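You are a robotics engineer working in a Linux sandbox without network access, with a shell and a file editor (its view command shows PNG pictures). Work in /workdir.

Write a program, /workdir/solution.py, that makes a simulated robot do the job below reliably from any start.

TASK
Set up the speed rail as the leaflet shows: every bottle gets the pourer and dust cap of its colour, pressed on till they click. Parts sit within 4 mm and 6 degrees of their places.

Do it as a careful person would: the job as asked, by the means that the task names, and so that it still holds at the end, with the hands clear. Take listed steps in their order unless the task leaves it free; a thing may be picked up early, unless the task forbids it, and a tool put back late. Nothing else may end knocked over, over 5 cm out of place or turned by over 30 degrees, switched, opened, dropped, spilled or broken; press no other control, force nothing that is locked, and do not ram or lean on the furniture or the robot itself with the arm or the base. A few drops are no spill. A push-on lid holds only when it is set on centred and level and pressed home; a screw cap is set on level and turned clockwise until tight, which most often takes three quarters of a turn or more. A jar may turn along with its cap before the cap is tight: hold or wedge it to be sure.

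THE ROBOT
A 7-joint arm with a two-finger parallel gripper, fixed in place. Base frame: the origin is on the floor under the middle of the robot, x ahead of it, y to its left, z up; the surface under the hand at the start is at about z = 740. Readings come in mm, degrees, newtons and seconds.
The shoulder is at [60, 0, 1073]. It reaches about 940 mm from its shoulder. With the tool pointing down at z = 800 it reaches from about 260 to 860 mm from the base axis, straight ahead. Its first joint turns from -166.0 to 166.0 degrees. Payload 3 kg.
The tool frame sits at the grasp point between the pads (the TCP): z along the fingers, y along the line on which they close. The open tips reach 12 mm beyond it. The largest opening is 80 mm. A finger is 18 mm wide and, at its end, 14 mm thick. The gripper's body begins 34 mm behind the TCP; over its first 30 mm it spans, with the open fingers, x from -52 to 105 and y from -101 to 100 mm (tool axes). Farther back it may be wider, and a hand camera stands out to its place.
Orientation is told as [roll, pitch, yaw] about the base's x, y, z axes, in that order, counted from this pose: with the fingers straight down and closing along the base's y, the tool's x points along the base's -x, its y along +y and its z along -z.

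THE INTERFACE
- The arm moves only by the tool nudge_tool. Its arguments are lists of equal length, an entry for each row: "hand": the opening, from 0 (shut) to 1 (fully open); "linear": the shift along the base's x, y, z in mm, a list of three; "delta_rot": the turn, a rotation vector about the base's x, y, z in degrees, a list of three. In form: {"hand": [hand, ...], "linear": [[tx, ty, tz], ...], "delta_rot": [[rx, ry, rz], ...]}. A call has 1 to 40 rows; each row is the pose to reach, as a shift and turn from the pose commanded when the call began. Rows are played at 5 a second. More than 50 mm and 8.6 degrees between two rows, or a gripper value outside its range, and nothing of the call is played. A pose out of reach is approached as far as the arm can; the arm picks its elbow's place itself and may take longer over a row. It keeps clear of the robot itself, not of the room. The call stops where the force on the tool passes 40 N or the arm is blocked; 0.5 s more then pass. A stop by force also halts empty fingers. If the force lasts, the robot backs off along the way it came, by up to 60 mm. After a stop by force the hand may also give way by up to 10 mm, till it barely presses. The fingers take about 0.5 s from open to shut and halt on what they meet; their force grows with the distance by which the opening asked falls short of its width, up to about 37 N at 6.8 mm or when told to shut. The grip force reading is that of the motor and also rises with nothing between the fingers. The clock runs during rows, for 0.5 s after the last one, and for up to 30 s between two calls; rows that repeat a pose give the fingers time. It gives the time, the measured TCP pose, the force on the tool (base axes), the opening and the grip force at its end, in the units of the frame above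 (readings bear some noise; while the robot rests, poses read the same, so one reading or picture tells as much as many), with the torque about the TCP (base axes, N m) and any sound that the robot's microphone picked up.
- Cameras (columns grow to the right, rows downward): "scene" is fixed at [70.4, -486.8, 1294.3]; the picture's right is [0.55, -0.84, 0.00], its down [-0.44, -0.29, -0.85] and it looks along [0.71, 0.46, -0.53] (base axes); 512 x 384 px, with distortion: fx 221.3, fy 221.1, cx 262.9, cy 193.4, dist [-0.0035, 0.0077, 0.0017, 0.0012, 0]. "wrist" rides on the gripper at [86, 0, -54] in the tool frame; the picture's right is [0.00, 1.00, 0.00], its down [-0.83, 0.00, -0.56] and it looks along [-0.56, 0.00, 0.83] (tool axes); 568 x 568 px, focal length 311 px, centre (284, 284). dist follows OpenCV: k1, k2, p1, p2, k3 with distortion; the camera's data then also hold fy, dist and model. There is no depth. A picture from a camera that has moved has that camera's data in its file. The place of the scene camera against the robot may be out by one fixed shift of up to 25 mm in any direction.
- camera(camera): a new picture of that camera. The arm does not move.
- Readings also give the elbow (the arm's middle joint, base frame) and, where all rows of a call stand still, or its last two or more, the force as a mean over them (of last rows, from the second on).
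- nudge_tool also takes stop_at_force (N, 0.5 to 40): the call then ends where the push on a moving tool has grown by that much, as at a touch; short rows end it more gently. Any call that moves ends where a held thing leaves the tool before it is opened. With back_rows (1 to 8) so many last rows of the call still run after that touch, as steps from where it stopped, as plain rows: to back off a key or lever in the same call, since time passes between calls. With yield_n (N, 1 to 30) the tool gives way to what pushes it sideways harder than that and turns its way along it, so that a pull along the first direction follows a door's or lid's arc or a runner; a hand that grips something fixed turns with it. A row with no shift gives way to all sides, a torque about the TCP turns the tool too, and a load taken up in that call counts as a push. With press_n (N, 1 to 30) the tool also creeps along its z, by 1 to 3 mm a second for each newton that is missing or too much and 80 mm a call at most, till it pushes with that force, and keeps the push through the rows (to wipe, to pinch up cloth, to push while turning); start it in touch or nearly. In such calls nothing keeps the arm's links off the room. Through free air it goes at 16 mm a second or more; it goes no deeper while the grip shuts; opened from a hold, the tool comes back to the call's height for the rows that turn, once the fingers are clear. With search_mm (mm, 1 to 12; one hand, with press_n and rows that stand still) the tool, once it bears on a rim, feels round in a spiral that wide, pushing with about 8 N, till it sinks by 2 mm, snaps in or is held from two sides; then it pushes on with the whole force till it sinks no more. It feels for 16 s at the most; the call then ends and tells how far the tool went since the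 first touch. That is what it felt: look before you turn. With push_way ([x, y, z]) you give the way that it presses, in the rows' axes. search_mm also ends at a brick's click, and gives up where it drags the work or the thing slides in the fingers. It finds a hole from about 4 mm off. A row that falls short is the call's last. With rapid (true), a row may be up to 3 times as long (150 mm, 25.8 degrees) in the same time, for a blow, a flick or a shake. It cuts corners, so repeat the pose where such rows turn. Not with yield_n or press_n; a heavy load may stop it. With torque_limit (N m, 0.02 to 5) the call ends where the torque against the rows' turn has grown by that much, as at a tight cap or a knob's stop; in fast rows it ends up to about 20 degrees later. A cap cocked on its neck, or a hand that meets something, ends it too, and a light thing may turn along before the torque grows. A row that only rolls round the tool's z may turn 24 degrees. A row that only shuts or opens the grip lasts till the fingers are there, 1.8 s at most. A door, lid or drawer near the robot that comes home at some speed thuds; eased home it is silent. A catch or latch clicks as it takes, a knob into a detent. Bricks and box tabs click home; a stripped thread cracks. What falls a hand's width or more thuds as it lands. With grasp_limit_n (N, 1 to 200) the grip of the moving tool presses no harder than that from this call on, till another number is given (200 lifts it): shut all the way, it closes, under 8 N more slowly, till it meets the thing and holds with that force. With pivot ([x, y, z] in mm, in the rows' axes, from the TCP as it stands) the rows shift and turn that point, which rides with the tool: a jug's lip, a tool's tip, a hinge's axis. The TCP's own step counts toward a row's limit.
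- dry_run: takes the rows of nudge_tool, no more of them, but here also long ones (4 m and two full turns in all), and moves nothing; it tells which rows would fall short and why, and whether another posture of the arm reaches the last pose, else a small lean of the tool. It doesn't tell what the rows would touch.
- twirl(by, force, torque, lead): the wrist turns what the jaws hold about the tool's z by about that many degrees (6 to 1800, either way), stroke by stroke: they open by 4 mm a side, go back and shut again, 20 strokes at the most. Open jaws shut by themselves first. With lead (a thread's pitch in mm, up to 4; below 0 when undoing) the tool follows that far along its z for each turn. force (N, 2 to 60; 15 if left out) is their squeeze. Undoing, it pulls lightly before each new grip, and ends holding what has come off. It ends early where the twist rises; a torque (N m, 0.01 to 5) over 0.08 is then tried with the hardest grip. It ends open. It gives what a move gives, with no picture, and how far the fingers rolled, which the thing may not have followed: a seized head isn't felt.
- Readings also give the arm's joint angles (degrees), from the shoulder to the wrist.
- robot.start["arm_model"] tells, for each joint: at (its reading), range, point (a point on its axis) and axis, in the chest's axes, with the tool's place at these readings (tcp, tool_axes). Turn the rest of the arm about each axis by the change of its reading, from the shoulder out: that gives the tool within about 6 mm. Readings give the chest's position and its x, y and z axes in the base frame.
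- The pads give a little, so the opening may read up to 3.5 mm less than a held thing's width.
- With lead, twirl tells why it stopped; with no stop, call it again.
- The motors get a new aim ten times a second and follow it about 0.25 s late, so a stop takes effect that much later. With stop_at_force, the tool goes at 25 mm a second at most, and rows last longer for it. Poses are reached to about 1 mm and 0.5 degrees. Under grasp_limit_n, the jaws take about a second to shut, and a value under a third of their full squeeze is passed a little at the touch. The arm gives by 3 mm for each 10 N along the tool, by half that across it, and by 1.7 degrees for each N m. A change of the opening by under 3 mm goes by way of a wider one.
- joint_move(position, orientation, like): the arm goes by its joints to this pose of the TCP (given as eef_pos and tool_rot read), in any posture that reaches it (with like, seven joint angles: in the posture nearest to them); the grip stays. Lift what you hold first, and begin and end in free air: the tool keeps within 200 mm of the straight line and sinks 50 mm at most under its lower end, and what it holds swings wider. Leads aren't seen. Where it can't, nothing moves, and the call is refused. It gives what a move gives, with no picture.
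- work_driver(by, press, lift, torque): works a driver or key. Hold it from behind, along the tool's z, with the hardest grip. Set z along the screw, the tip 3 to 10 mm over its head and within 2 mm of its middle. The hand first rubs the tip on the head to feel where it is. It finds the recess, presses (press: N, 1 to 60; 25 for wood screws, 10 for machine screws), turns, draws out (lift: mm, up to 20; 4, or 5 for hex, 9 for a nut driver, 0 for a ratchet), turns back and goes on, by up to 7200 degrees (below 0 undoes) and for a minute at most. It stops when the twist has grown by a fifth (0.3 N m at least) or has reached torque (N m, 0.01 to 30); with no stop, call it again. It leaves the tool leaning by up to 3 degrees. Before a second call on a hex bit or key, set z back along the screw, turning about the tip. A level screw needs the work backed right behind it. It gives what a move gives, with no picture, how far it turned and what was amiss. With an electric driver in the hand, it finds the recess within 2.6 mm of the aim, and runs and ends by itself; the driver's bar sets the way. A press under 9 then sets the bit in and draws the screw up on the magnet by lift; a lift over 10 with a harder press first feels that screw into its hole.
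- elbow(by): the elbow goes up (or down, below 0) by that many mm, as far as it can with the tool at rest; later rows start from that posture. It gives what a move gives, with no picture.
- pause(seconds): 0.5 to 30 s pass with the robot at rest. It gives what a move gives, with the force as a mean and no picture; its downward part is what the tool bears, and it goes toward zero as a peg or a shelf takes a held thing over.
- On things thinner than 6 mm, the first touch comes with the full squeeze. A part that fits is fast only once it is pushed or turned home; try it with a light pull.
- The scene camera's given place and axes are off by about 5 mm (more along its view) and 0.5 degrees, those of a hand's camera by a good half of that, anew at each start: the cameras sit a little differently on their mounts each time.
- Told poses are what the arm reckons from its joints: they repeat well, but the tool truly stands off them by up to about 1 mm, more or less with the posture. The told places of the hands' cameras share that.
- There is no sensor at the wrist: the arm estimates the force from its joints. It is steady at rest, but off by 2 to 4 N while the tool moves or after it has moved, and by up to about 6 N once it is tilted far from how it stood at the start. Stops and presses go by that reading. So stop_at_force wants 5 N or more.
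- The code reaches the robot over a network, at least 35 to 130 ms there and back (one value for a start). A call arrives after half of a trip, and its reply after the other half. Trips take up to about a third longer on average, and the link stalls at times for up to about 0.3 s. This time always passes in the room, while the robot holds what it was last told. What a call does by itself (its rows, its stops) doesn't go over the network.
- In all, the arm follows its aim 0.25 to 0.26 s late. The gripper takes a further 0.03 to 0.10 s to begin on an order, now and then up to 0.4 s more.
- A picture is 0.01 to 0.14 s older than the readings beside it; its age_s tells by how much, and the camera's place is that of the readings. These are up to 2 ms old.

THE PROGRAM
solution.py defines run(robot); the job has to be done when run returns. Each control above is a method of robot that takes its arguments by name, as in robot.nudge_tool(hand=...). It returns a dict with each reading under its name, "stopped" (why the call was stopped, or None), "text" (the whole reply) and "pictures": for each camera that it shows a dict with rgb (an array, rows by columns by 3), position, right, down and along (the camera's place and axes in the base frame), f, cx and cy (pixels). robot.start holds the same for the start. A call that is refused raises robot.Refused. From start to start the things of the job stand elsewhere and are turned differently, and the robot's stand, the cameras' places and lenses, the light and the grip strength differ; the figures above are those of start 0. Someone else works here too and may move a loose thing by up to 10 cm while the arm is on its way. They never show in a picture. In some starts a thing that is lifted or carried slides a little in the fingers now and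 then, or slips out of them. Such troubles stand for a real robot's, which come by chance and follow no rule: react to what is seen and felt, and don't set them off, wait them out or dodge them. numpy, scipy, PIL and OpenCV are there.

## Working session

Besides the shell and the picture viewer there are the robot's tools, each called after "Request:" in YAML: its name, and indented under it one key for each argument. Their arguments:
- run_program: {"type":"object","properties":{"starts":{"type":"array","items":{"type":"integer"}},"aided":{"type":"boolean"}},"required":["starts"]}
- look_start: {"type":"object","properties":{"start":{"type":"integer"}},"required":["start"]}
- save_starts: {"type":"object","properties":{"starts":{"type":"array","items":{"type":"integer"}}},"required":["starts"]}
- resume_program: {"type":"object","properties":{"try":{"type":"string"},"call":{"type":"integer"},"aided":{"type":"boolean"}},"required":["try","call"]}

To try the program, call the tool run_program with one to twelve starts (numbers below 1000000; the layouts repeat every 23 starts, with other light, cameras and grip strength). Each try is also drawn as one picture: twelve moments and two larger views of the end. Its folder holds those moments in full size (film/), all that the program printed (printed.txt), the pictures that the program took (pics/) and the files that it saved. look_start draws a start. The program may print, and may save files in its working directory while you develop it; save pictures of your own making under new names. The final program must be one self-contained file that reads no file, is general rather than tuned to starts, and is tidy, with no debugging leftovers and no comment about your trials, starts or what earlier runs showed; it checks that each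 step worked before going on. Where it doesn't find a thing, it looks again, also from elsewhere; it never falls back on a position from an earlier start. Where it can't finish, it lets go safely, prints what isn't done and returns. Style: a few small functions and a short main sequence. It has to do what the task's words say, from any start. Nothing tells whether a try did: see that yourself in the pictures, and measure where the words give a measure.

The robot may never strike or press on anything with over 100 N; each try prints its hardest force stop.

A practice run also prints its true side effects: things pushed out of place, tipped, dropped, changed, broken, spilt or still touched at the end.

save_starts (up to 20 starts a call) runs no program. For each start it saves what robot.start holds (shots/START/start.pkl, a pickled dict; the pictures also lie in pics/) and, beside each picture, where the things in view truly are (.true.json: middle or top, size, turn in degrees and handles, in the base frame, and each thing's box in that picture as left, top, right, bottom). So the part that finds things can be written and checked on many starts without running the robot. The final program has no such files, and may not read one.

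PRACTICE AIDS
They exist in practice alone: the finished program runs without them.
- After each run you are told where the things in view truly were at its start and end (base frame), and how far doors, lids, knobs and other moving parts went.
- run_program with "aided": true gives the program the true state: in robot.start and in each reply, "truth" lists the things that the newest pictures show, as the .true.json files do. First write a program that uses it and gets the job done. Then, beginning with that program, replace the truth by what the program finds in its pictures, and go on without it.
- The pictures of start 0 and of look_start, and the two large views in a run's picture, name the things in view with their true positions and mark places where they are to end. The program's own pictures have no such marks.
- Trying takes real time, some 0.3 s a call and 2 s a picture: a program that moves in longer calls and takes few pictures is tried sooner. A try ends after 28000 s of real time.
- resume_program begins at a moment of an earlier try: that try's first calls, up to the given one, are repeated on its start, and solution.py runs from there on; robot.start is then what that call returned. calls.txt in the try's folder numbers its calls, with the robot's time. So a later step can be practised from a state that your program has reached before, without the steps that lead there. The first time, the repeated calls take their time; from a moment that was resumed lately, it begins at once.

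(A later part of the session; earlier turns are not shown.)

```bash
cd /workdir; cat src/a_model.py src/b_arm.py
```

```text
"""Sets up the speed rail as its leaflet shows: bottles (labels to the front), pourers, dust caps, jigger.

Lengths are in mm, angles in degrees, and poses are 4 x 4 matrices. The bench frame lies under the
middle of the rail, with x toward the leaflet, y along the rail to the left and z as in the base frame.
"""
from contextlib import suppress
from dataclasses import dataclass, field
from functools import cache, cached_property
from itertools import groupby, product

import cv2
import numpy as np
from numpy.linalg import inv, norm
from scipy import ndimage
from scipy.optimize import least_squares
from scipy.spatial.transform import Rotation

X, Y, UP = np.eye(3)
CORNERS = np.array(list(product((-1.0, 1.0), repeat=3)))
TOOL_DOWN = np.diag([-1.0, 1.0, -1.0])
TABLE, BOARD, POCKET_FLOOR, BLOCK_TOP, RAIL_TOP = 740.0, 750.0, 758.0, 774.0, 782.0
COLOURS = ("black", "yellow", "white", "red", "green")
POCKET_X, TAG_X = 3.8, -34.0
POCKET_Y = dict(black=175.0, yellow=103.0, white=31.0, red=-41.0, green=-113.0, steel=-180.0)
BLOCK_HOLES = [(-130.0, 48.0 + 56 * k, BLOCK_TOP) for k in range(5)]

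# Boxes in the bench frame, each as its lowest and its highest corner.
BOARD_BOX = ((-166, -379, 700), (122, 379, BOARD))
RAIL_BOX = ((-42, -215, TABLE), (42, 215, RAIL_TOP))
BLOCK_BOX = ((-149, 24, 700), (-111, 296, BLOCK_TOP))
PEG_BOXES = [((-134, -52 - 56 * k, 700), (-126, -44 - 56 * k, 763)) for k in range(5)]
ROOM_BOX = ((-3000, -730, 0), (375, 3000, 3000))
LEAFLET_BOX = ((0, -211, -5), (8, 211, 306))  # in the frame of its foot edge, with z up the sheet


class Trouble(Exception):
    """A step did not work out."""


# ---------------------------------------------------------------- geometry

def first(pair):
    return pair[0]


def unit(v):
    return v / np.maximum(norm(v, axis=-1, keepdims=True), 1e-9)


def heading(degrees, rise=0.0):
    """Unit vectors with this compass direction and this rise over the level."""
    a, b = np.broadcast_arrays(np.radians(degrees), np.radians(rise))
    return np.stack([np.cos(a) * np.cos(b), np.sin(a) * np.cos(b), np.sin(b)], -1)


def bearing(v):
    return np.degrees(np.arctan2(v[..., 1], v[..., 0]))


def between(a, b):
    return np.degrees(np.arccos(np.clip((a * b).sum(-1), -1, 1)))


def wrap(degrees):
    return (degrees + 180) % 360 - 180


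def turn(vector):
    """Rotation matrices of rotation vectors."""
    vector = np.array(vector, float)
    return Rotation.from_rotvec(vector.reshape(-1, 3), degrees=True).as_matrix().reshape(vector.shape + (3,))


def turn_vector(matrix):
    return Rotation.from_matrix(matrix).as_rotvec(degrees=True)


def swing(a, b):
    """The shortest rotation vector that takes direction a to direction b."""
    return unit(np.cross(a, b)) * between(a, b)[..., None]


def frame(rotation, place):
    pose = np.zeros(np.broadcast_shapes(np.shape(rotation)[:-2], np.shape(place)[:-1]) + (4, 4))
    pose[..., :3, :3], pose[..., :3, 3], pose[..., 3, 3] = rotation, place, 1
    return pose


def shifted(pose, by):
    return frame(pose[..., :3, :3], pose[..., :3, 3] + by)


def apply(pose, points):
    """Points of a frame in its parent's axes; several poses give one set of points each."""
    place = pose[:3, 3] if pose.ndim == 2 else pose[..., None, :3, 3]
    return np.asarray(points, float) @ np.swapaxes(pose[..., :3, :3], -1, -2) + place


def grid(*axes):
    return np.stack(np.meshgrid(*axes, indexing="ij"), -1).reshape(-1, len(axes)).astype(float)


def box_distance(points, box):
    low, high = np.array(box, float)
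    out = np.abs(points - (low + high) / 2) - (high - low) / 2
    x, y, z = np.moveaxis(out, -1, 0)
    outside = np.sqrt(np.maximum(x, 0) ** 2 + np.maximum(y, 0) ** 2 + np.maximum(z, 0) ** 2)
    return outside + np.minimum(np.maximum(np.maximum(x, y), z), 0)


# ---------------------------------------------------------------- the parts and the bench

class Shape:
    """A solid of revolution made of pieces, each a finish and a profile of (height, radius).

    rises: the slope of its axis in each way that it can lie.
    shows_at: the heights over the ground at which its colour shows best, standing and lying.
    """

    def __init__(self, name, pieces, rises, shows_at):
        self.name, self.rises, self.shows_at = name, rises, shows_at
        self.pieces = [(finish, np.array(profile, float)) for finish, profile in pieces]
        self.profile = np.vstack([profile for _, profile in self.pieces])
        self.length, self.radius = self.profile.max(0)
        self.middle = dict(self.pieces)["paint"][[0, -1], 0].mean()
        height, out = np.meshgrid(np.arange(-40, 190, 0.5), np.arange(0, 70, 0.5), indexing="ij")
        solid = (out <= self.radius_at(height)) & (height >= 0) & (height <= self.length)
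        self.field = (ndimage.distance_transform_edt(~solid) - ndimage.distance_transform_edt(solid)) / 2

    def radius_at(self, height):
        return np.interp(height, *self.profile.T)

    def distance(self, points, foot, axis):
        offset = points - foot
        height = offset @ axis
        out = np.sqrt(np.maximum(np.einsum("...i,...i", offset, offset) - height ** 2, 0))
        h, r = np.clip(height, -40, 189), np.minimum(out, 69)
        return self.field[(2 * h + 80.5).astype(int), (2 * r + 0.5).astype(int)] + np.hypot(height - h, out - r)

    def depth(self, axis):
        """How far the lowest point lies under the foot."""
        rise = axis[..., 2:]
        return (self.profile[:, 1] * np.sqrt(np.maximum(1 - rise ** 2, 0)) - self.profile[:, 0] * rise).max(-1)

    def skin(self, foot, axis):
        """Points all over the surface."""
        heights = np.linspace(0, self.length, 10)
        rings = np.vstack([self.profile, np.c_[heights, self.radius_at(heights)]])
        around = heading(np.arange(0, 360, 30)) @ turn(swing(UP, axis)).T
        return (foot + rings[:, None, :1] * axis + rings[:, None, 1:] * around).reshape(-1, 3)


BOTTLE = Shape("bottle", [("glass", [(0, 22), (4, 25.7), (35.3, 25.7)]), ("label", [(35.3, 26), (70, 26)]),
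                          ("paint", [(70, 26), (85, 26)]), ("glass", [(85, 25.6), (94, 25.6), (118, 12.5), (145, 13.4)])],
               rises=[0], shows_at=[65, 28])
POURER = Shape("pourer", [("black", [(0, 6.2), (4, 8.2), (20.3, 8.8)]), ("paint", [(20.3, 14.8), (31, 14.8)]),
                          ("steel", [(31, 4.9), (60, 2.7)])], rises=[21, -8], shows_at=[28, 17])
CAP = Shape("dust cap", [("paint", [(0, 8.9), (28, 9), (32, 7.7), (35, 0.5)])], rises=[0, 34], shows_at=[24, 11])
JIGGER = Shape("jigger", [("mirror", [(0, 18.8), (35, 10), (77, 19)]), ("paint", [(77, 19), (83, 20.3)])],
               rises=[1], shows_at=[82, 26])
STEPS = [BOTTLE, POURER, CAP, JIGGER]
SEAT_HEIGHT = {BOTTLE: POCKET_FLOOR, POURER: POCKET_FLOOR + 124, CAP: POCKET_FLOOR + 156, JIGGER: POCKET_FLOOR}


@dataclass(eq=False)
class Part:
    shape: Shape
    colour: str
    foot: np.ndarray = None
    axis: np.ndarray = None
    done: bool = False
    moves: int = 0

    def __str__(self):
        return f"{self.colour} {self.shape.name}"

    @property
    def middle(self):
        return self.foot + self.shape.middle * self.axis

    @property
    def upright(self):
        return bool(self.axis[2] > 0.95)

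    @property
    def pose(self):
        return frame(turn(bearing(self.axis) * UP) @ turn(between(self.axis, UP) * Y), self.foot)

    @property
    def skin(self):
        return self.shape.skin(self.foot, self.axis)

    def moved(self, by):
        return Part(self.shape, self.colour, apply(by, self.foot), by[:3, :3] @ self.axis)

    def at(self, middle, axis):
        return Part(self.shape, self.colour, middle - self.shape.middle * axis, axis)


@dataclass
class World:
    """What is known of the room: the frames of the bench and of the leaflet's foot, and the parts."""
    parts: list = field(default_factory=list)
    bench: np.ndarray = None
    leaflet: np.ndarray = None
    unknown: float = 190.0  # how high over the table things may stand that have not been seen yet

    def placed(self, but=()):
        return [part for part in self.parts if part.foot is not None and part not in but]

    def host(self, part):
        """The part on which this one sits in the end, if any."""
        under = {POURER: BOTTLE, CAP: POURER}.get(part.shape)
        return next((other for other in self.parts if (other.shape, other.colour) == (under, part.colour)), None)

    def seated(self, part):
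        """The part as it is to end."""
        host, pocket = self.host(part), apply(self.bench, (POCKET_X, POCKET_Y[part.colour], 0))
        x, y, _ = host.foot if host and host.done else pocket
        return Part(part.shape, part.colour, np.array([x, y, SEAT_HEIGHT[part.shape]]), UP, done=True)

    def ground(self, points):
        """The height of the table, board, block or rail under these points."""
        flat, boxes = apply(inv(self.bench), points) * (1, 1, 0) + (0, 0, TABLE), (RAIL_BOX, BLOCK_BOX, BOARD_BOX)
        return np.select([box_distance(flat, box) <= 0 for box in boxes], [high[2] for _, high in boxes], TABLE)

    def resting(self, shape, spots, axes):
        """Where the middle of a part is when it rests on the ground at these spots with these axes."""
        height = self.ground(spots) + shape.depth(axes) + shape.middle * axes[..., 2]
        return spots * (1, 1, 0) + height[..., None] * UP

    def in_sight(self, point, eyes, part=None):
        """The room round the line of sight from each eye to a point of this part."""
        rays = point + unit(eyes - point)[:, None] * np.arange(12, 200, 6)[:, None]
        return self.distance(rays, self.placed([part])).min(1)

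    def distance(self, points, parts):
        """From each point to the nearest of the fixtures and of these parts."""
        nearest = points[..., 2] - TABLE - self.unknown
        if self.bench is None:
            return nearest
        local = apply(inv(self.bench), points)
        nearest = np.minimum(nearest, -box_distance(local, ROOM_BOX))
        nearest = np.minimum(nearest, box_distance(apply(inv(self.leaflet), points), LEAFLET_BOX))
        low = points[..., 2] < RAIL_TOP + 100
        for box in [BOARD_BOX, RAIL_BOX, BLOCK_BOX] + PEG_BOXES:
            nearest[low] = np.minimum(nearest[low], box_distance(local[low], box))
        for part in parts:
            near = (np.abs(points[..., 0] - part.middle[0]) < 150) & (np.abs(points[..., 1] - part.middle[1]) < 150)
            nearest[near] = np.minimum(nearest[near], part.shape.distance(points[near], part.foot, part.axis))
        return nearest


# ---------------------------------------------------------------- the arm

CAMERA_MOUNT = frame(turn((0, -34.2, 0)) @ turn((0, 0, 90)), (86.2, 0, -53.8))


def box_balls(low, high, radius):
    """Balls (x, y, z, radius) that line a box from within."""
    low, high = np.add(low, radius), np.subtract(high, radius)
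    centres = grid(*[np.linspace(a, b, 2 + int((b - a) / (2.4 * radius))) for a, b in zip(low, high)])
    centres = centres[(np.isclose(centres, low) | np.isclose(centres, high)).any(1)]
    return np.c_[centres, np.full(len(centres), radius)]


def hand_boxes(opening):
    """The hand in the tool frame: the pads, the rest of the fingers, the body and the camera."""
    finger = np.array([((-9, 0, -6), (9, 15, 12)), ((-10, 9, -20), (10, 23, -6)), ((-11, 9, -36), (11, 27, -18))])
    left = finger + (0, opening / 2, 0)
    fingers = np.stack([left, np.sort(left * (1, -1, 1), 1)], 1).reshape(-1, 2, 3)
    return np.vstack([fingers, [((-20, -102, -50), (20, 102, -34)), ((-24, -105, -125), (24, 105, -46)),
                                ((-53, -17, -84), (-22, 17, -43)), ((70, -24, -88), (114, 24, -42))]])


@cache
def hand_balls(opening):
    balls = [box_balls(*box, radius) for box, radius in zip(hand_boxes(opening), (3, 3, 5, 5, 5, 5, 6, 14, 5, 10))]
    return np.vstack(balls + [[(50, 0, -82, 16), (0, 0, -130, 48), (0, -75, -138, 28), (0, 75, -138, 28)]])


class Chain:
    """The arm's kinematics, to tell beforehand what it reaches and where its wrist will be."""

    def __init__(self, start):
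        model, chest = start["arm_model"], np.array(start["chest position"])
        self.at, self.limits = np.array(model["at"]), np.array(model["range"]).T
        self.points, self.axes = np.array(model["point"]) + chest, unit(np.array(model["axis"]))
        self.tool = frame(read_pose(start)[:3, :3], model["tcp"] + chest)

    def forward(self, angles):
        """The tool's poses, and a point on each joint's axis and that axis."""
        pose, points, axes = frame(np.eye(3), np.zeros((len(angles), 3))), [], []
        for point, axis, change in zip(self.points, self.axes, (angles - self.at).T):
            points.append(pose[:, :3, :3] @ point + pose[:, :3, 3])
            axes.append(pose[:, :3, :3] @ axis)
            rotation = turn(change[:, None] * axis)
            pose = pose @ frame(rotation, point - rotation @ point)
        return pose @ self.tool, np.stack(points, 1), np.stack(axes, 1)

    def solve(self, poses):
        """Elbow-up joint angles for these poses, and the degrees left to the nearest limit (-1: out of reach)."""
        side = bearing(poses[:, :3, 3] - self.points[0])
        easy = np.tile([0.0, 15, 0, 105, 0, 60, 0], (len(poses), 1))
        centre = self.limits[:, 6].mean()
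        easy[:, 0], easy[:, 6] = side, centre + wrap(side - lean_and_yaw(poses)[1] - centre)
        angles, freedom = easy.copy(), np.array([1, 1, 0.3, 1, 1, 1, 1])
        for step in range(24):
            now, points, axes = self.forward(angles)
            error = np.c_[(poses - now)[:, :3, 3] / 5, turn_vector(poses[:, :3, :3] @ now[:, :3, :3].transpose(0, 2, 1))]
            lever = np.cross(axes, now[:, None, :3, 3] - points) * np.radians(1) / 5
            effect = np.concatenate([lever, axes], 2) * freedom[:, None]
            pull = -angles * (0, 0, 1, 0, 0.05, 0, 0) * (step < 18)
            rest = error - np.einsum("njk,nj->nk", effect, pull)
            push = np.linalg.solve(effect.transpose(0, 2, 1) @ effect + 0.003 * np.eye(6), rest[..., None])
            change = ((effect @ push)[..., 0] + pull) * freedom
            angles += change / np.maximum(np.abs(change).max(1, keepdims=True) / 25, 1)
            angles[:, 3] = np.maximum(angles[:, 3], 32)
        angles[:, 6] = centre + wrap(angles[:, 6] - centre)
        room = np.minimum(np.minimum(angles - self.limits[0], self.limits[1] - angles).min(1), angles[:, 3] - 32)
        bend = angles[:, 5] * np.cos(np.radians(angles[:, 4]))  # a wrist that is bent back is apt to flip over
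        return angles, np.where(norm(error, axis=1) < 0.3, np.minimum(room, 20 + bend), -1)

    def balls(self, angles):
        """Centres and radii of balls around the wrist and the forearm."""
        tool, points, _ = self.forward(angles)
        elbow, wrist = points[:, 3], points[:, 4]
        centres = [tool[:, :3, 3] - back * tool[:, :3, 2] for back in (180, 240)]
        centres += [wrist + share * (elbow - wrist) for share in (0, 0.25, 0.5)]
        return np.stack(centres, 1), np.array([55, 55, 85, 80, 70])


def read_pose(reply):
    return frame(Rotation.from_euler("xyz", reply["tool_rot"], degrees=True).as_matrix() @ TOOL_DOWN, reply["eef_pos"])


def tool_rotation(lean, yaw):
    return turn(np.multiply.outer(yaw, UP)) @ turn(lean) @ TOOL_DOWN


def lean_and_yaw(pose):
    """The inverse of tool_rotation."""
    lean = swing(-UP, pose[..., :3, 2])
    level = turn(-lean) @ pose[..., :3, :3] @ TOOL_DOWN
    return (lean[..., None, :] @ level)[..., 0, :], bearing(level[..., 0])


def line(a, b, step):
    """Poses after a up to b on a straight line."""
    shift, rotation = (b - a)[:3, 3], turn_vector(b[:3, :3] @ a[:3, :3].T)
    share = np.linspace(0, 1, 2 + int(max(norm(shift), 5.5 * norm(rotation)) / step))[1:, None]
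    return frame(turn(share * rotation) @ a[:3, :3], a[:3, 3] + share * shift)


class Arm:
    """Moves the tool clear of all that the world holds, and keeps the commanded pose."""

    def __init__(self, robot, world):
        self.robot, self.world, self.reply = robot, world, robot.start
        self.chain, self.pose, self.opening = Chain(robot.start), read_pose(robot.start), 80.0
        self.held = None  # the part in the fingers, with its place in the tool frame
        self.heard, self.failed = "", []  # the sounds so far, and the poses at which something went wrong

    def play(self, poses, settle=0, **options):
        """Runs through the poses; returns why the robot stopped early, if it did."""
        poses = np.array(list(poses) + [poses[-1]] * settle)
        for rows in np.array_split(poses, (len(poses) + 39) // 40):
            self.reply = self.robot.nudge_tool(**self.rows(rows), **options)
            self.heard += f" {self.reply.get('heard', '')}"
            short = self.reply["stopped"] or ("out of reach" if "out of reach" in self.reply["text"] else None)
            self.pose = read_pose(self.reply) if short else rows[-1]
            if self.held and (self.reply["grip_width"] < 2 or "left the tool" in (short or "")):
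                lost, self.held = self.held, None
                raise Trouble(f"the {lost} slipped from the fingers")
            if short:
                return short
        return None

    def rows(self, poses):
        turns = turn_vector(poses[:, :3, :3] @ self.pose[:3, :3].T)
        for before, now in zip(turns, turns[1:]):  # go on past half a turn without a jump
            now -= 360 * unit(now) * (norm(now - before) > 180)
        return dict(hand=[self.opening / 80] * len(poses), linear=(poses - self.pose)[:, :3, 3].tolist(), delta_rot=turns.tolist())

    def grip(self, opening):
        self.opening = float(opening)
        self.play([self.pose], settle=2)
        return self.reply["grip_width"]

    def clearance(self, poses, opening=80):
        """The room left round the hand, its load and the wrist at each pose, and the room left in the joints."""
        balls, parts = hand_balls(round(opening)), self.world.placed()
        if self.held:
            balls = np.vstack([balls, np.pad(self.held.skin, ((0, 0), (0, 1)))])
        hand = (self.world.distance(apply(poses, balls[:, :3]), parts) - balls[:, 3]).min(1)
        wrist, joints = self.wrist_clearance(poses, parts)
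        return np.minimum(hand, wrist), joints

    def wrist_clearance(self, poses, parts):
        """The room left round the wrist and in the joints."""
        angles, room = self.chain.solve(poses)
        centres, radii = self.chain.balls(angles)
        return (self.world.distance(centres, parts) - radii).min(1), room

    def routes(self, goal, step):
        """Ways to the goal, the direct one first: on arcs round the shoulder, turning the way that the last joint allows."""
        def through(*knots):
            rows = []
            for a, b in zip(knots, knots[1:]):
                side, out, up, twist, *lean = b - a
                length = max(norm([np.radians(side) * max(a[1], b[1]), out, up]), 5.5 * (abs(side + twist) + norm(lean)))
                rows.append(np.linspace(a, b, 2 + int(length / step))[1:])
            side, out, up, twist, *lean = np.vstack(rows).T
            return frame(tool_rotation(np.transpose(lean), side + twist), base + heading(side) * out[:, None] + UP * up[:, None])

        ends, base = np.array([self.pose, goal]), self.chain.points[0] * (1, 1, 0)
        angles = np.vstack([self.reply["joint angles"], self.chain.solve(ends[1:])[0]])
        places, (leans, yaws) = ends[:, :3, 3] - base, lean_and_yaw(ends)
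        twists = -angles[:, 6] - angles[:, 4] * np.cos(np.radians(angles[:, 5]))
        twists += wrap(yaws - bearing(places) - twists)
        knots = np.c_[bearing(places), norm(places[:, :2], axis=1), places[:, 2], twists, leans]
        yield through(*knots)
        for near, far, twist, lean in ((380, 999, 360, 90), (380, 640, 360, 90), (380, 420, 360, 90), (480, 520, 110, 0)):
            for height in np.arange(min(*places[:, 2], 1000) + 10, 1150, 35):
                lows, highs = (-180, near, height, -twist, -lean, -lean, 0), (180, far, 2000, twist, lean, lean, 0)
                yield through(knots[0], *np.clip(knots, lows, highs), knots[1])

    def effort(self, poses):
        """The length of a way; with a load, stretches count more where it would fall far or behind the rail's front."""
        if not self.held:
            return len(poses)
        x, _, z = apply(inv(self.world.bench), poses[:, :3, 3]).T
        return np.sum(1 + (z - TABLE - self.held.shape.length) / 100 + 3 * (x > -110))

    def try_travel(self, goal, opening=80, onward=()):
        """Goes through free air to the goal, where an empty hand takes this opening; tells whether there was a way.

        onward: the poses that the arm has to reach from there.
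        """
        ends, on_the_way = np.array([self.pose, goal]), min(self.reply["grip_width"], opening)
        at_ends = np.clip(self.clearance(ends, on_the_way)[0], -8, 16) - 2
        for poses in sorted(self.routes(goal, 22 if self.held else 36), key=self.effort):
            wanted = np.minimum((at_ends + norm(poses[:, None, :2, 3] - ends[:, :2, 3], axis=2) / 6).min(1), 25)
            if (self.clearance(poses, on_the_way)[0] >= wanted).all() and self.reaches(np.array([*poses, *onward])):
                if not self.held and opening < self.opening:
                    self.grip(opening)
                if stop := self.play(poses, settle=2):
                    raise Trouble(stop)
                if not self.held and opening > self.opening:
                    self.grip(opening)
                return True
        return False

    def travel(self, goal, opening=80, onward=()):
        if self.twisted and not self.held:
            self.unwind()
        if not (self.try_travel(goal, opening, onward) or self.unwind() and self.try_travel(goal, opening, onward)):
            self.failed.append(goal)
            raise Trouble("no free way for the arm")

    def reaches(self, poses):
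        some = poses[::-1][::(len(poses) + 39) // 40][::-1]
        return "would fall short" not in self.robot.dry_run(**self.rows(some))["text"]

    @property
    def twisted(self):
        _, _, upper_arm, _, forearm, _, _ = self.reply["joint angles"]
        return abs(upper_arm) > 85 or abs(forearm) > 125

    def unwind(self, side=None):
        """Goes high up on this side of the robot and takes the plain elbow-up posture; tells whether it could."""
        side = np.clip(bearing(self.pose[:3, 3]), -45, 75) if side is None else side
        goal = frame(tool_rotation(5 * Y, side), self.chain.points[0] * (1, 1, 0) + 430 * heading(side) + 1150 * UP)
        way_there = (goal - self.pose)[:3, 3]
        if self.world.bench is None:
            self.play(line(self.pose, shifted(self.pose, way_there * UP), 36))
        elif not any(map(self.try_travel, (goal, shifted(self.pose, way_there), shifted(self.pose, way_there * UP)))):
            return False
        orientation = Rotation.from_matrix(goal[:3, :3] @ TOOL_DOWN).as_euler("xyz", degrees=True)
        self.reply = self.robot.joint_move(position=goal[:3, 3].tolist(), orientation=orientation.tolist(),
                                           like=self.chain.solve(goal[None])[0][0].tolist())
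        self.pose = read_pose(self.reply) if self.reply["stopped"] else goal
        return not self.reply["stopped"]
```

```bash
cd /workdir; cat src/c_vision.py src/d_find.py
```

```text
# ---------------------------------------------------------------- pictures

EDGE_MARKS, TINT_MARKS = 72, 18
EDGE_TRUST = dict(paint=1.0, label=1.0, steel=0.7, black=0.6, glass=0.7, mirror=0.4)


def ramp(value, zero, one):
    return np.clip((value - zero) / (one - zero), 0, 1)


def blur(image, sigma):
    return cv2.GaussianBlur(image.astype(np.float32), (0, 0), sigma)


def sample(image, pixels):
    """The image's values at a table of pixel positions; zero outside."""
    return cv2.remap(image, pixels.astype(np.float32), None, cv2.INTER_LINEAR)


class View:
    """A picture from the wrist camera, whose true pose differs from the told one by the correction."""

    def __init__(self, picture, correction, opening):
        axes = Rotation.from_matrix(np.c_[picture["right"], picture["down"], picture["along"]]).as_matrix()
        self.told, self.correction, self.opening = frame(axes, picture["position"]), correction, opening
        self.picture, self.rgb, self.focus = picture, np.asarray(picture["rgb"], np.uint8), picture["f"]
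        self.centre = np.float32([picture["cx"], picture["cy"]]) - 0.5

    @property
    def pose(self):
        return self.told @ self.correction

    def pixels(self, in_camera):
        return in_camera[..., :2] * (self.focus / np.maximum(in_camera[..., 2:], 1)) + self.centre

    def project(self, points):
        return self.pixels(apply(inv(self.pose), points))

    def on_level(self, pixels, height):
        rays = np.c_[(pixels - self.centre) / self.focus, np.ones(len(pixels))] @ self.pose[:3, :3].T
        return self.pose[:3, 3] + rays * (height - self.pose[2, 3]) / rays[:, 2:]

    @cached_property
    def free(self):
        """1 where the hand does not hide the room."""
        free, to_camera = np.ones(self.rgb.shape[:2], np.float32), inv(CAMERA_MOUNT @ self.correction)
        for low, high in hand_boxes(self.opening)[:7]:
            corners = self.pixels(apply(to_camera, grid(*zip(low - 2, high + 2))))
            cv2.fillConvexPoly(free, cv2.convexHull(corners.astype(np.int32)), 0)
        return free

    @cached_property
    def tints(self):
        """For each colour, how much each pixel looks like it."""
        red, green, blue = cv2.split(np.log(blur(self.rgb, 0.8) + 12))
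        rosy, sunny = red - green, green - blue
        pale = np.interp(green, (3, 4, 4.8, 5.6), (0.9, 1, 0.8, 0.35)).astype(np.float32) - rosy - sunny
        pale -= np.clip(np.percentile(pale[self.free > 0], 35), -0.2, 0.1)
        plain = ramp(abs(rosy - 0.4 * sunny), 0.25, 0.12)
        dark = ramp(pale, 0.15, 0.35) * ramp(green, 5.05, 4.75)
        return dict(red=ramp(rosy - 0.4 * sunny, 0.35, 0.65), green=ramp(rosy - 0.3 * sunny, -0.15, -0.35),
                    yellow=ramp(sunny - 1.5 * rosy, 0.35, 0.65) * ramp(rosy, -0.05, 0.03),
                    black=np.maximum(dark, ramp(green, 3.7, 3.3)) * ramp(abs(rosy - 0.4 * sunny - 0.1), 0.4, 0.22), steel=ramp(pale, -0.05, 0.4) * plain,
                    white=ramp(pale, 0.05, 0.3) * ramp(green - pale, 4.1, 4.4) * plain)

    @cached_property
    def edges(self):
        """Edge normals as vectors of the doubled angle, about 1 long on a clear edge; from blurred to sharp."""
        shade = np.log(blur(self.rgb, 0.7) + 25)
        dx, dy = (cv2.Scharr(shade, -1, *order, scale=1 / 32) for order in ((1, 0), (0, 1)))
        xx, yy, xy = (dx * dx).sum(2), (dy * dy).sum(2), (dx * dy).sum(2)
        edges = np.dstack([xx - yy, 2 * xy]) / (np.sqrt((xx + yy) * blur(xx + yy, 1.5)) + 0.002)[..., None]
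        edges *= self.free[..., None]
        return [blur(edges, 3) * 2, blur(edges, 1.3) * 1.2, edges * 0.85]


@cache
def sketches(shape):
    """The shape as seen from each rise over its x axis: both ends of short edge strokes, then spots on and beside its paint."""
    def clear(points, way):
        ray = points[:, None] + np.geomspace(1, 150, 30)[:, None] * way
        within = (ray[..., 2] > 0) & (ray[..., 2] < shape.length)
        return ~(within & (norm(ray[..., :2], axis=2) < shape.radius_at(ray[..., 2]) - 0.2)).any(1)

    def spaced(weights, count):
        return np.searchsorted(np.cumsum(weights), (np.arange(count) + 0.5) * weights.sum() / count)

    def curves(eye):
        for finish, profile in shape.pieces:
            for height, radius in profile:
                sharp = height in profile[[0, -1], 0] and (shape.profile == (height, radius)).all(1).sum() == 1
                yield finish, sharp, height * UP + radius * circle
            for low, high in zip(profile, profile[1:]):
                cosine, side = (high - low)[1] / (high - low)[0] * eye[2] / eye[0], np.linspace(low, high, len(circle))
                for angle in np.degrees(np.arccos(cosine)) * np.array([-1, 1]) if abs(cosine) < 1 else ():
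                    yield finish, True, side[:, :1] * UP + side[:, 1:] * heading(angle)

    def sketch(eye):
        finish, sharp, lines = map(np.array, zip(*curves(eye)))
        finish, sharp = finish.repeat(len(circle)), sharp.repeat(len(circle))
        starts, strokes = lines.reshape(-1, 3), np.gradient(lines, axis=1).reshape(-1, 3)
        seen, rim = clear(starts, eye) * norm(np.cross(strokes, eye), axis=1), clear(starts, -eye)
        edge = spaced(seen * (sharp | rim) * [EDGE_TRUST[name] for name in finish], EDGE_MARKS)
        border = starts[spaced(seen * (finish == "paint") * (rim + 0.01), TINT_MARKS)] - middle
        beside = border + 5 * unit(border - np.outer(border @ eye, eye))
        facing = circle[spaced(np.maximum(circle @ eye + 0.05, 0), TINT_MARKS)]
        on = facing * (shape.radius_at(shape.middle) - 2.5) + np.resize([-3, 3], (TINT_MARKS, 1)) * UP
        return np.vstack([starts[edge], (starts + unit(strokes))[edge], middle + on, middle + beside])

    circle, middle = heading(np.arange(0, 360, 6)), shape.middle * UP
    return np.float32([sketch(eye).T for eye in heading(0, np.arange(-88, 90, 4))])


def edge_support(view, starts, ends, sharpness):
    """How well the picture's edges run along these strokes."""
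    dx, dy = ends[..., 0] - starts[..., 0], ends[..., 1] - starts[..., 1]
    edge = sample(view.edges[sharpness], starts)
    return np.maximum((edge[..., 0] * (dy * dy - dx * dx) - edge[..., 1] * 2 * dx * dy) / (dx * dx + dy * dy + 1e-9), -0.2)


def likeness(views, part, middles, axes, sharpness=2):
    """How much the views look as if the part were in each of these poses (about 0 to 1)."""
    totals = np.zeros((5, len(middles)))
    for view in views:
        feet, up = apply(inv(view.pose), middles - part.shape.middle * axes), axes @ view.pose[:3, :3]
        eye = -unit(feet + part.shape.middle * up)
        across = unit(np.cross(up, eye))
        marks = sketches(part.shape)[np.minimum((180 - between(eye, up)) // 4, 44).astype(int)]
        marks = np.float32(np.stack([np.cross(across, up), across, up], 2)) @ marks + np.float32(feet[..., None])
        starts, ends, spots = np.split(view.pixels(marks.transpose(0, 2, 1)), [EDGE_MARKS, 2 * EDGE_MARKS], 1)
        free = sample(view.free, spots)
        inside, outside = np.split(sample(view.tints[part.colour], spots) * free, 2, 1)
        totals += [values.mean(1) for values in (edge_support(view, starts, ends, sharpness), sample(view.free, starts),
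                                                 inside, outside, free)]
    edges, (inside, outside) = totals[0] / (totals[1] + 0.1), totals[2:4] / (totals[4] + 0.1)
    return (0.8 * edges + 0.2 * (inside - outside)) * ramp(inside, -0.05, 0.3)


def climb(score, start, spread, rounds=16):
    """The numbers near the start with the best score, and that score; from blurred edges to sharp ones."""
    random, best, scatter = np.random.default_rng(0), np.array(start, float), np.diag(np.square(spread))
    for step in range(rounds):
        steps = random.multivariate_normal(0 * best, scatter, 40 * len(best))
        elite = steps[np.argsort(score(best + steps, (step > 0) + (step > 6)))[-4 * len(best):]]
        best, scatter = best + elite.mean(0), 0.3 * scatter + 0.7 * elite.T @ elite / len(elite)
    return best, score(best[None], 2)[0]


# ---------------------------------------------------------------- finding things in pictures

TAG_COLOURS = dict(green=(60, 130, 40), red=(200, 40, 35), white=(225, 215, 200), yellow=(225, 185, 40))


def guess_bench(view):
    """Frames that put the rail's red and green tags on blobs of those colours, each with how grey the rail then is."""
    def blobs(colour):
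        _, _, stats, centres = cv2.connectedComponentsWithStats(np.uint8(view.tints[colour] > 0.5))
        return view.on_level(centres[1:][stats[1:, cv2.CC_STAT_AREA] > 20], RAIL_TOP)

    top = np.r_[grid([37], range(-205, 210, 15), [RAIL_TOP]), grid([-37, -20, 0, 20], range(-149, 212, 72), [RAIL_TOP])]
    for red, green, twist in product(blobs("red"), blobs("green"), (0, -2, 2, -4, 4)):
        if 60 < norm(red - green) < 85:
            rotation = turn((bearing(red - green) - 90 + twist) * UP)
            bench = frame(rotation, (red + green) / 2 - rotation @ (TAG_X, -77, RAIL_TOP))
            yield sample(view.tints["steel"], view.project(apply(bench, top))[None]).mean() - abs(twist) / 300, bench


def landmarks():
    """The tags on the rail and the holes in the block: their places and how they look from above, 2 pixels a mm."""
    def pattern(cover, colour, ground):
        return np.float32(ground + np.clip(cover + 0.5, 0, 1)[..., None] * np.subtract(colour, ground))

    x, y = abs(np.mgrid[-15:16, -60:61] / 2)
    for colour, rgb in TAG_COLOURS.items():
        yield np.array([TAG_X, POCKET_Y[colour], RAIL_TOP]), pattern(np.minimum(5 - x, 24 - y), rgb, (85, 80, 78))
    for hole in BLOCK_HOLES:
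        yield np.array(hole), pattern(9.25 - np.hypot(*np.mgrid[-26:27, -26:27] / 2), (30, 20, 10), (200, 150, 90))


def sight_landmarks(view, bench):
    """The place and the pixel of each landmark that the view shows clearly."""
    for place, pattern in landmarks():
        rows, columns = np.add(pattern.shape[:2], 80)
        patch = place + grid(range(rows), range(columns), [0]) / 2 - (rows // 2 / 2, columns // 2 / 2, 0)
        pixels = view.project(apply(bench, patch)).reshape(rows, columns, 2)
        fits = cv2.matchTemplate(np.float32(sample(view.rgb, pixels)), pattern, cv2.TM_CCOEFF_NORMED)
        row, column = np.unravel_index(fits.argmax(), fits.shape)
        found = pixels[row:row + rows - 80, column:column + columns - 80]
        if fits.max() > 0.84 and sample(view.free, found).min() > 0.5:
            yield place, found[len(found) // 2, found.shape[1] // 2]


def calibrate(views, bench):
    """The camera's correction and the bench frame that explain the landmarks in all views."""
    sightings = [(inv(view.told), *sighting) for view in views for sighting in sight_landmarks(view, bench)]
    if len(sightings) < 20:
        raise Trouble("too little of the rail is in sight")
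    to_told, places, pixels = map(np.array, zip(*sightings))

    def frames(numbers):
        return frame(turn(numbers[:3]), numbers[3:6]), bench @ frame(turn(numbers[6] * UP), (*numbers[7:], 0))

    def misses(numbers):
        correction, moved = frames(numbers)
        return (views[0].pixels(apply(inv(correction) @ to_told @ moved, places[:, None])[:, 0]) - pixels).ravel()

    fit = least_squares(misses, np.zeros(9), loss="soft_l1", f_scale=0.3)
    if np.median(abs(fit.fun)) > 1:
        raise Trouble("the pictures of the rail do not agree")
    return frames(fit.x)


def find_leaflet(views, bench):
    """The frame of the leaflet's foot edge, where white paper borders on the wood."""
    def poses(numbers):
        return bench @ frame(turn(numbers[:, 2:] * UP) @ turn(30 * Y), numbers * (1, 1, 0) + TABLE * UP)

    def contrast(numbers, sharpness):
        gap, total = (14, 6, 2.5)[sharpness], 0
        for out, view in product((gap, -gap), views):
            border = np.r_[grid([0], range(-200, 201, 20), [-out]), grid([0], [-210 - out, 210 + out], range(10, 150, 15))]
            total -= out * sample(view.tints["steel"] * view.free, view.project(apply(poses(numbers), border))).mean(1)
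        return total

    tries = grid(range(110, 240, 10), range(-200, 201, 10), range(-12, 13, 4))
    return poses(climb(contrast, tries[contrast(tries, 0).argmax()], (6, 6, 2))[0][None])[0]


def views_of(world, views, part, point):
    """The nearest few of the views that show this point."""
    views = [view for view in views if sample(view.free, view.project(point + part.shape.radius * CORNERS)[None]).mean() > 0.7]
    views.sort(key=lambda view: norm(view.pose[:3, 3] - point))
    return [view for view in views if world.in_sight(point, view.pose[None, :3, 3], part)[0] > 0][:5]


def over_wood(world, view):
    """A weight for each pixel: high where the background is the bare table or board."""
    def outline(pose, box):
        return cv2.convexHull(view.project(apply(pose, grid(*zip(*box)))).astype(np.int32))

    weight = np.ones_like(view.free)
    for fixture in (outline(world.bench, RAIL_BOX), outline(world.leaflet, LEAFLET_BOX)):
        cv2.fillConvexPoly(weight, fixture, 0.12)
    return weight * view.free


def likely_spots(world, views, part):
    """Free spots of the table over which the views agree on the part's colour, the likeliest first."""
    xs, ys = range(-440, 370, 3), range(-720, 720, 3)
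    flat, found = apply(world.bench, grid(xs, ys, [0])).reshape(len(xs), len(ys), 3), []
    for height in part.shape.shows_at:
        spots, agreed, seen = flat + (world.ground(flat) + height)[..., None] * UP, 0, 0.7
        for view in views:
            pixels, weight = view.project(spots), over_wood(world, view)
            tint = np.maximum(view.tints[part.colour], 0.5 * (part.shape is BOTTLE) * view.tints["steel"])
            agreed, seen = agreed + sample(tint * weight, pixels), seen + sample(weight, pixels)
        blob = blur(agreed / seen, part.shape.radius / 6) - 0.7 * blur(agreed / seen, part.shape.radius / 2)
        peaks = (blob == ndimage.maximum_filter(blob, 5, mode="constant", cval=1)) & (blob > 0.03)
        free = world.distance(spots[peaks], world.placed([part])) > 0.4 * part.shape.radius
        found += zip(blob[peaks][free], spots[peaks][free])
    spots = []
    for _, spot in sorted(found, key=first, reverse=True):
        if all(norm((spot - other)[:2]) > 0.7 * part.shape.radius for other in spots):
            spots.append(spot)
    return spots[:8]


def fit_pose(views, part, poses, spread):
    """The best of a family of poses, each made from a row of numbers near zero: (likeness, part)."""
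    numbers, score = climb(lambda rows, sharpness: likeness(views, part, *poses(rows), sharpness), np.zeros(len(spread)), spread)
    return score, part.at(*(values[0] for values in poses(numbers[None])))


def settle(views, guess):
    """Fits a roughly known pose to the views; its height and slope change only if that is clearly better."""
    across, rise = turn(swing(UP, guess.axis)).T[:2], 90 - between(guess.axis, UP)

    def slid(rows):
        return guess.middle + rows * (1, 1, 0), heading(bearing(guess.axis) + np.degrees(rows[:, 2] / guess.shape.length), rise)

    def loose(rows):
        return level.middle + rows[:, :3], unit(level.axis + rows[:, 3:] @ across / guess.shape.length)

    score, level = fit_pose(views, guess, slid, (3, 3, 6))
    better, tilted = fit_pose(views, guess, loose, (2, 2, 3, 5, 5))
    return (better, tilted) if better > score + (0.06 if rise > 89 else 0.015) else (score, level)


def guess_poses(world, views, part, spot):
    """The best standing pose near this spot and the best lying ones, either way round, each after its likeness."""
    def best(axis, along):
        forward = heading(bearing(axis))
        spots = spot + grid(along, np.linspace(-0.4, 0.4, 5) * shape.radius) @ [forward, np.cross(UP, forward)]
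        axes = np.tile(axis, (len(spots), 1))
        middles = world.resting(shape, spots, axes)
        scores = likeness(views, part, middles, axes, 0)
        return scores.max(), part.at(middles[scores.argmax()], axis)

    shape = part.shape
    shifts = shape.middle - np.arange(0.2 * shape.length, 0.75 * shape.length, 4.5)
    lying = [best(heading(*angles), shifts) for angles in product(range(0, 360, 12), shape.rises)]
    one_way = max(lying, key=first)
    other_way = max((pair for pair in lying if pair[1].axis[:2] @ one_way[1].axis[:2] < 0), key=first)
    return best(UP, np.linspace(-0.4, 0.4, 5) * shape.radius), one_way, other_way


def recognise(world, views, part, spots):
    """The poses near these spots that look most like the part, each after its likeness."""
    guesses = []
    for spot in spots:
        near = views_of(world, views, part, spot)
        guesses += [(*guess, near) for guess in guess_poses(world, near[:4], part, spot)] if len(near) > 1 else []
    return [settle(near, guess) for _, guess, near in sorted(guesses, key=first)[-6:]]


def find_parts(world, views, parts):
    """Gives each of these parts the pose that looks most like it; those that are not seen get none."""
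    for part in parts:
        part.foot = None
    def turn_of(part):  # the things that are hardest to mistake come first
        return 3 if part.shape is not BOTTLE else dict(black=1, white=2).get(part.colour, 0)

    for _, group in groupby(sorted(parts, key=turn_of), turn_of):
        finds = [(*find, part) for part in group for find in recognise(world, views, part, likely_spots(world, views, part))]
        for score, found, part in sorted(finds, key=first, reverse=True):
            if score > 0.25 and part.foot is None and world.distance(found.skin, world.placed()).min() > -7:
                part.foot, part.axis = found.foot, found.axis


def fit_in_hand(view, held):
    """The likeness and the pose in the tool frame of the held part, which may have slid down or swung between the pads."""
    tool = view.told @ inv(CAMERA_MOUNT)
    down = unit(-tool[2, :3] * (1, 0, 1))
    usual = np.array([8, 1, 1, 30 if held.shape is BOTTLE else 3])  # down, across, toward a pad, swing

    def slid(rows):
        swung = turn(rows[:, 3:] * Y)
        return swung @ held.middle + rows[:, :3] @ [down, np.cross(Y, down), Y], swung @ held.axis

    def score(rows, sharpness):
        middles, axes = slid(rows)
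        doubt = 0.25 * np.tanh(np.square(rows / usual).sum(1) / 10)
        return likeness([view], held, apply(tool, middles), axes @ tool[:3, :3].T, sharpness) - doubt

    fits = [climb(score, np.zeros(4), usual * share) for share in (0.2, (0.6, 0.5, 0.5, 0.1), (0.2, 0.5, 0.5, 0.8))]
    numbers, best = max(fits, key=lambda fit: fit[1])
    return best, held.at(*(values[0] for values in slid(numbers[None])))


def label_bearing(views, bottle):
    """The direction in which a standing bottle's name faces; where no view shows it, the middle of the hidden side."""
    angles, lettered = np.arange(360), np.zeros(360)
    band = bottle.foot + bottle.shape.radius * heading(angles) + np.arange(55, 66)[:, None, None] * bottle.axis
    for view in views:
        shade = np.log(sample(view.rgb, view.project(band)).mean(2) + 25)
        strokes = ramp(np.sort(ndimage.black_tophat(shade, (1, 9)), 0)[-3], 0.1, 0.2)
        aside = abs(wrap(angles - bearing(view.pose[:3, 3] - bottle.foot)))
        clear = ramp(aside, 55, 40) * sample(view.free, view.project(band)).min(0)
        lettered += (ndimage.grey_closing(strokes, 15, mode="wrap") - 0.5) * clear + aside / 1e5
    usual = dict(white=83, green=59).get(bottle.colour, 115)  # how far round the bottle the name runs
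    fits = [width * ndimage.uniform_filter1d(lettered, width, mode="wrap") - 0.05 * abs(width - usual)
            for width in range(usual - 14, usual + 15, 2)]
    return np.max(fits, 0).argmax()
```

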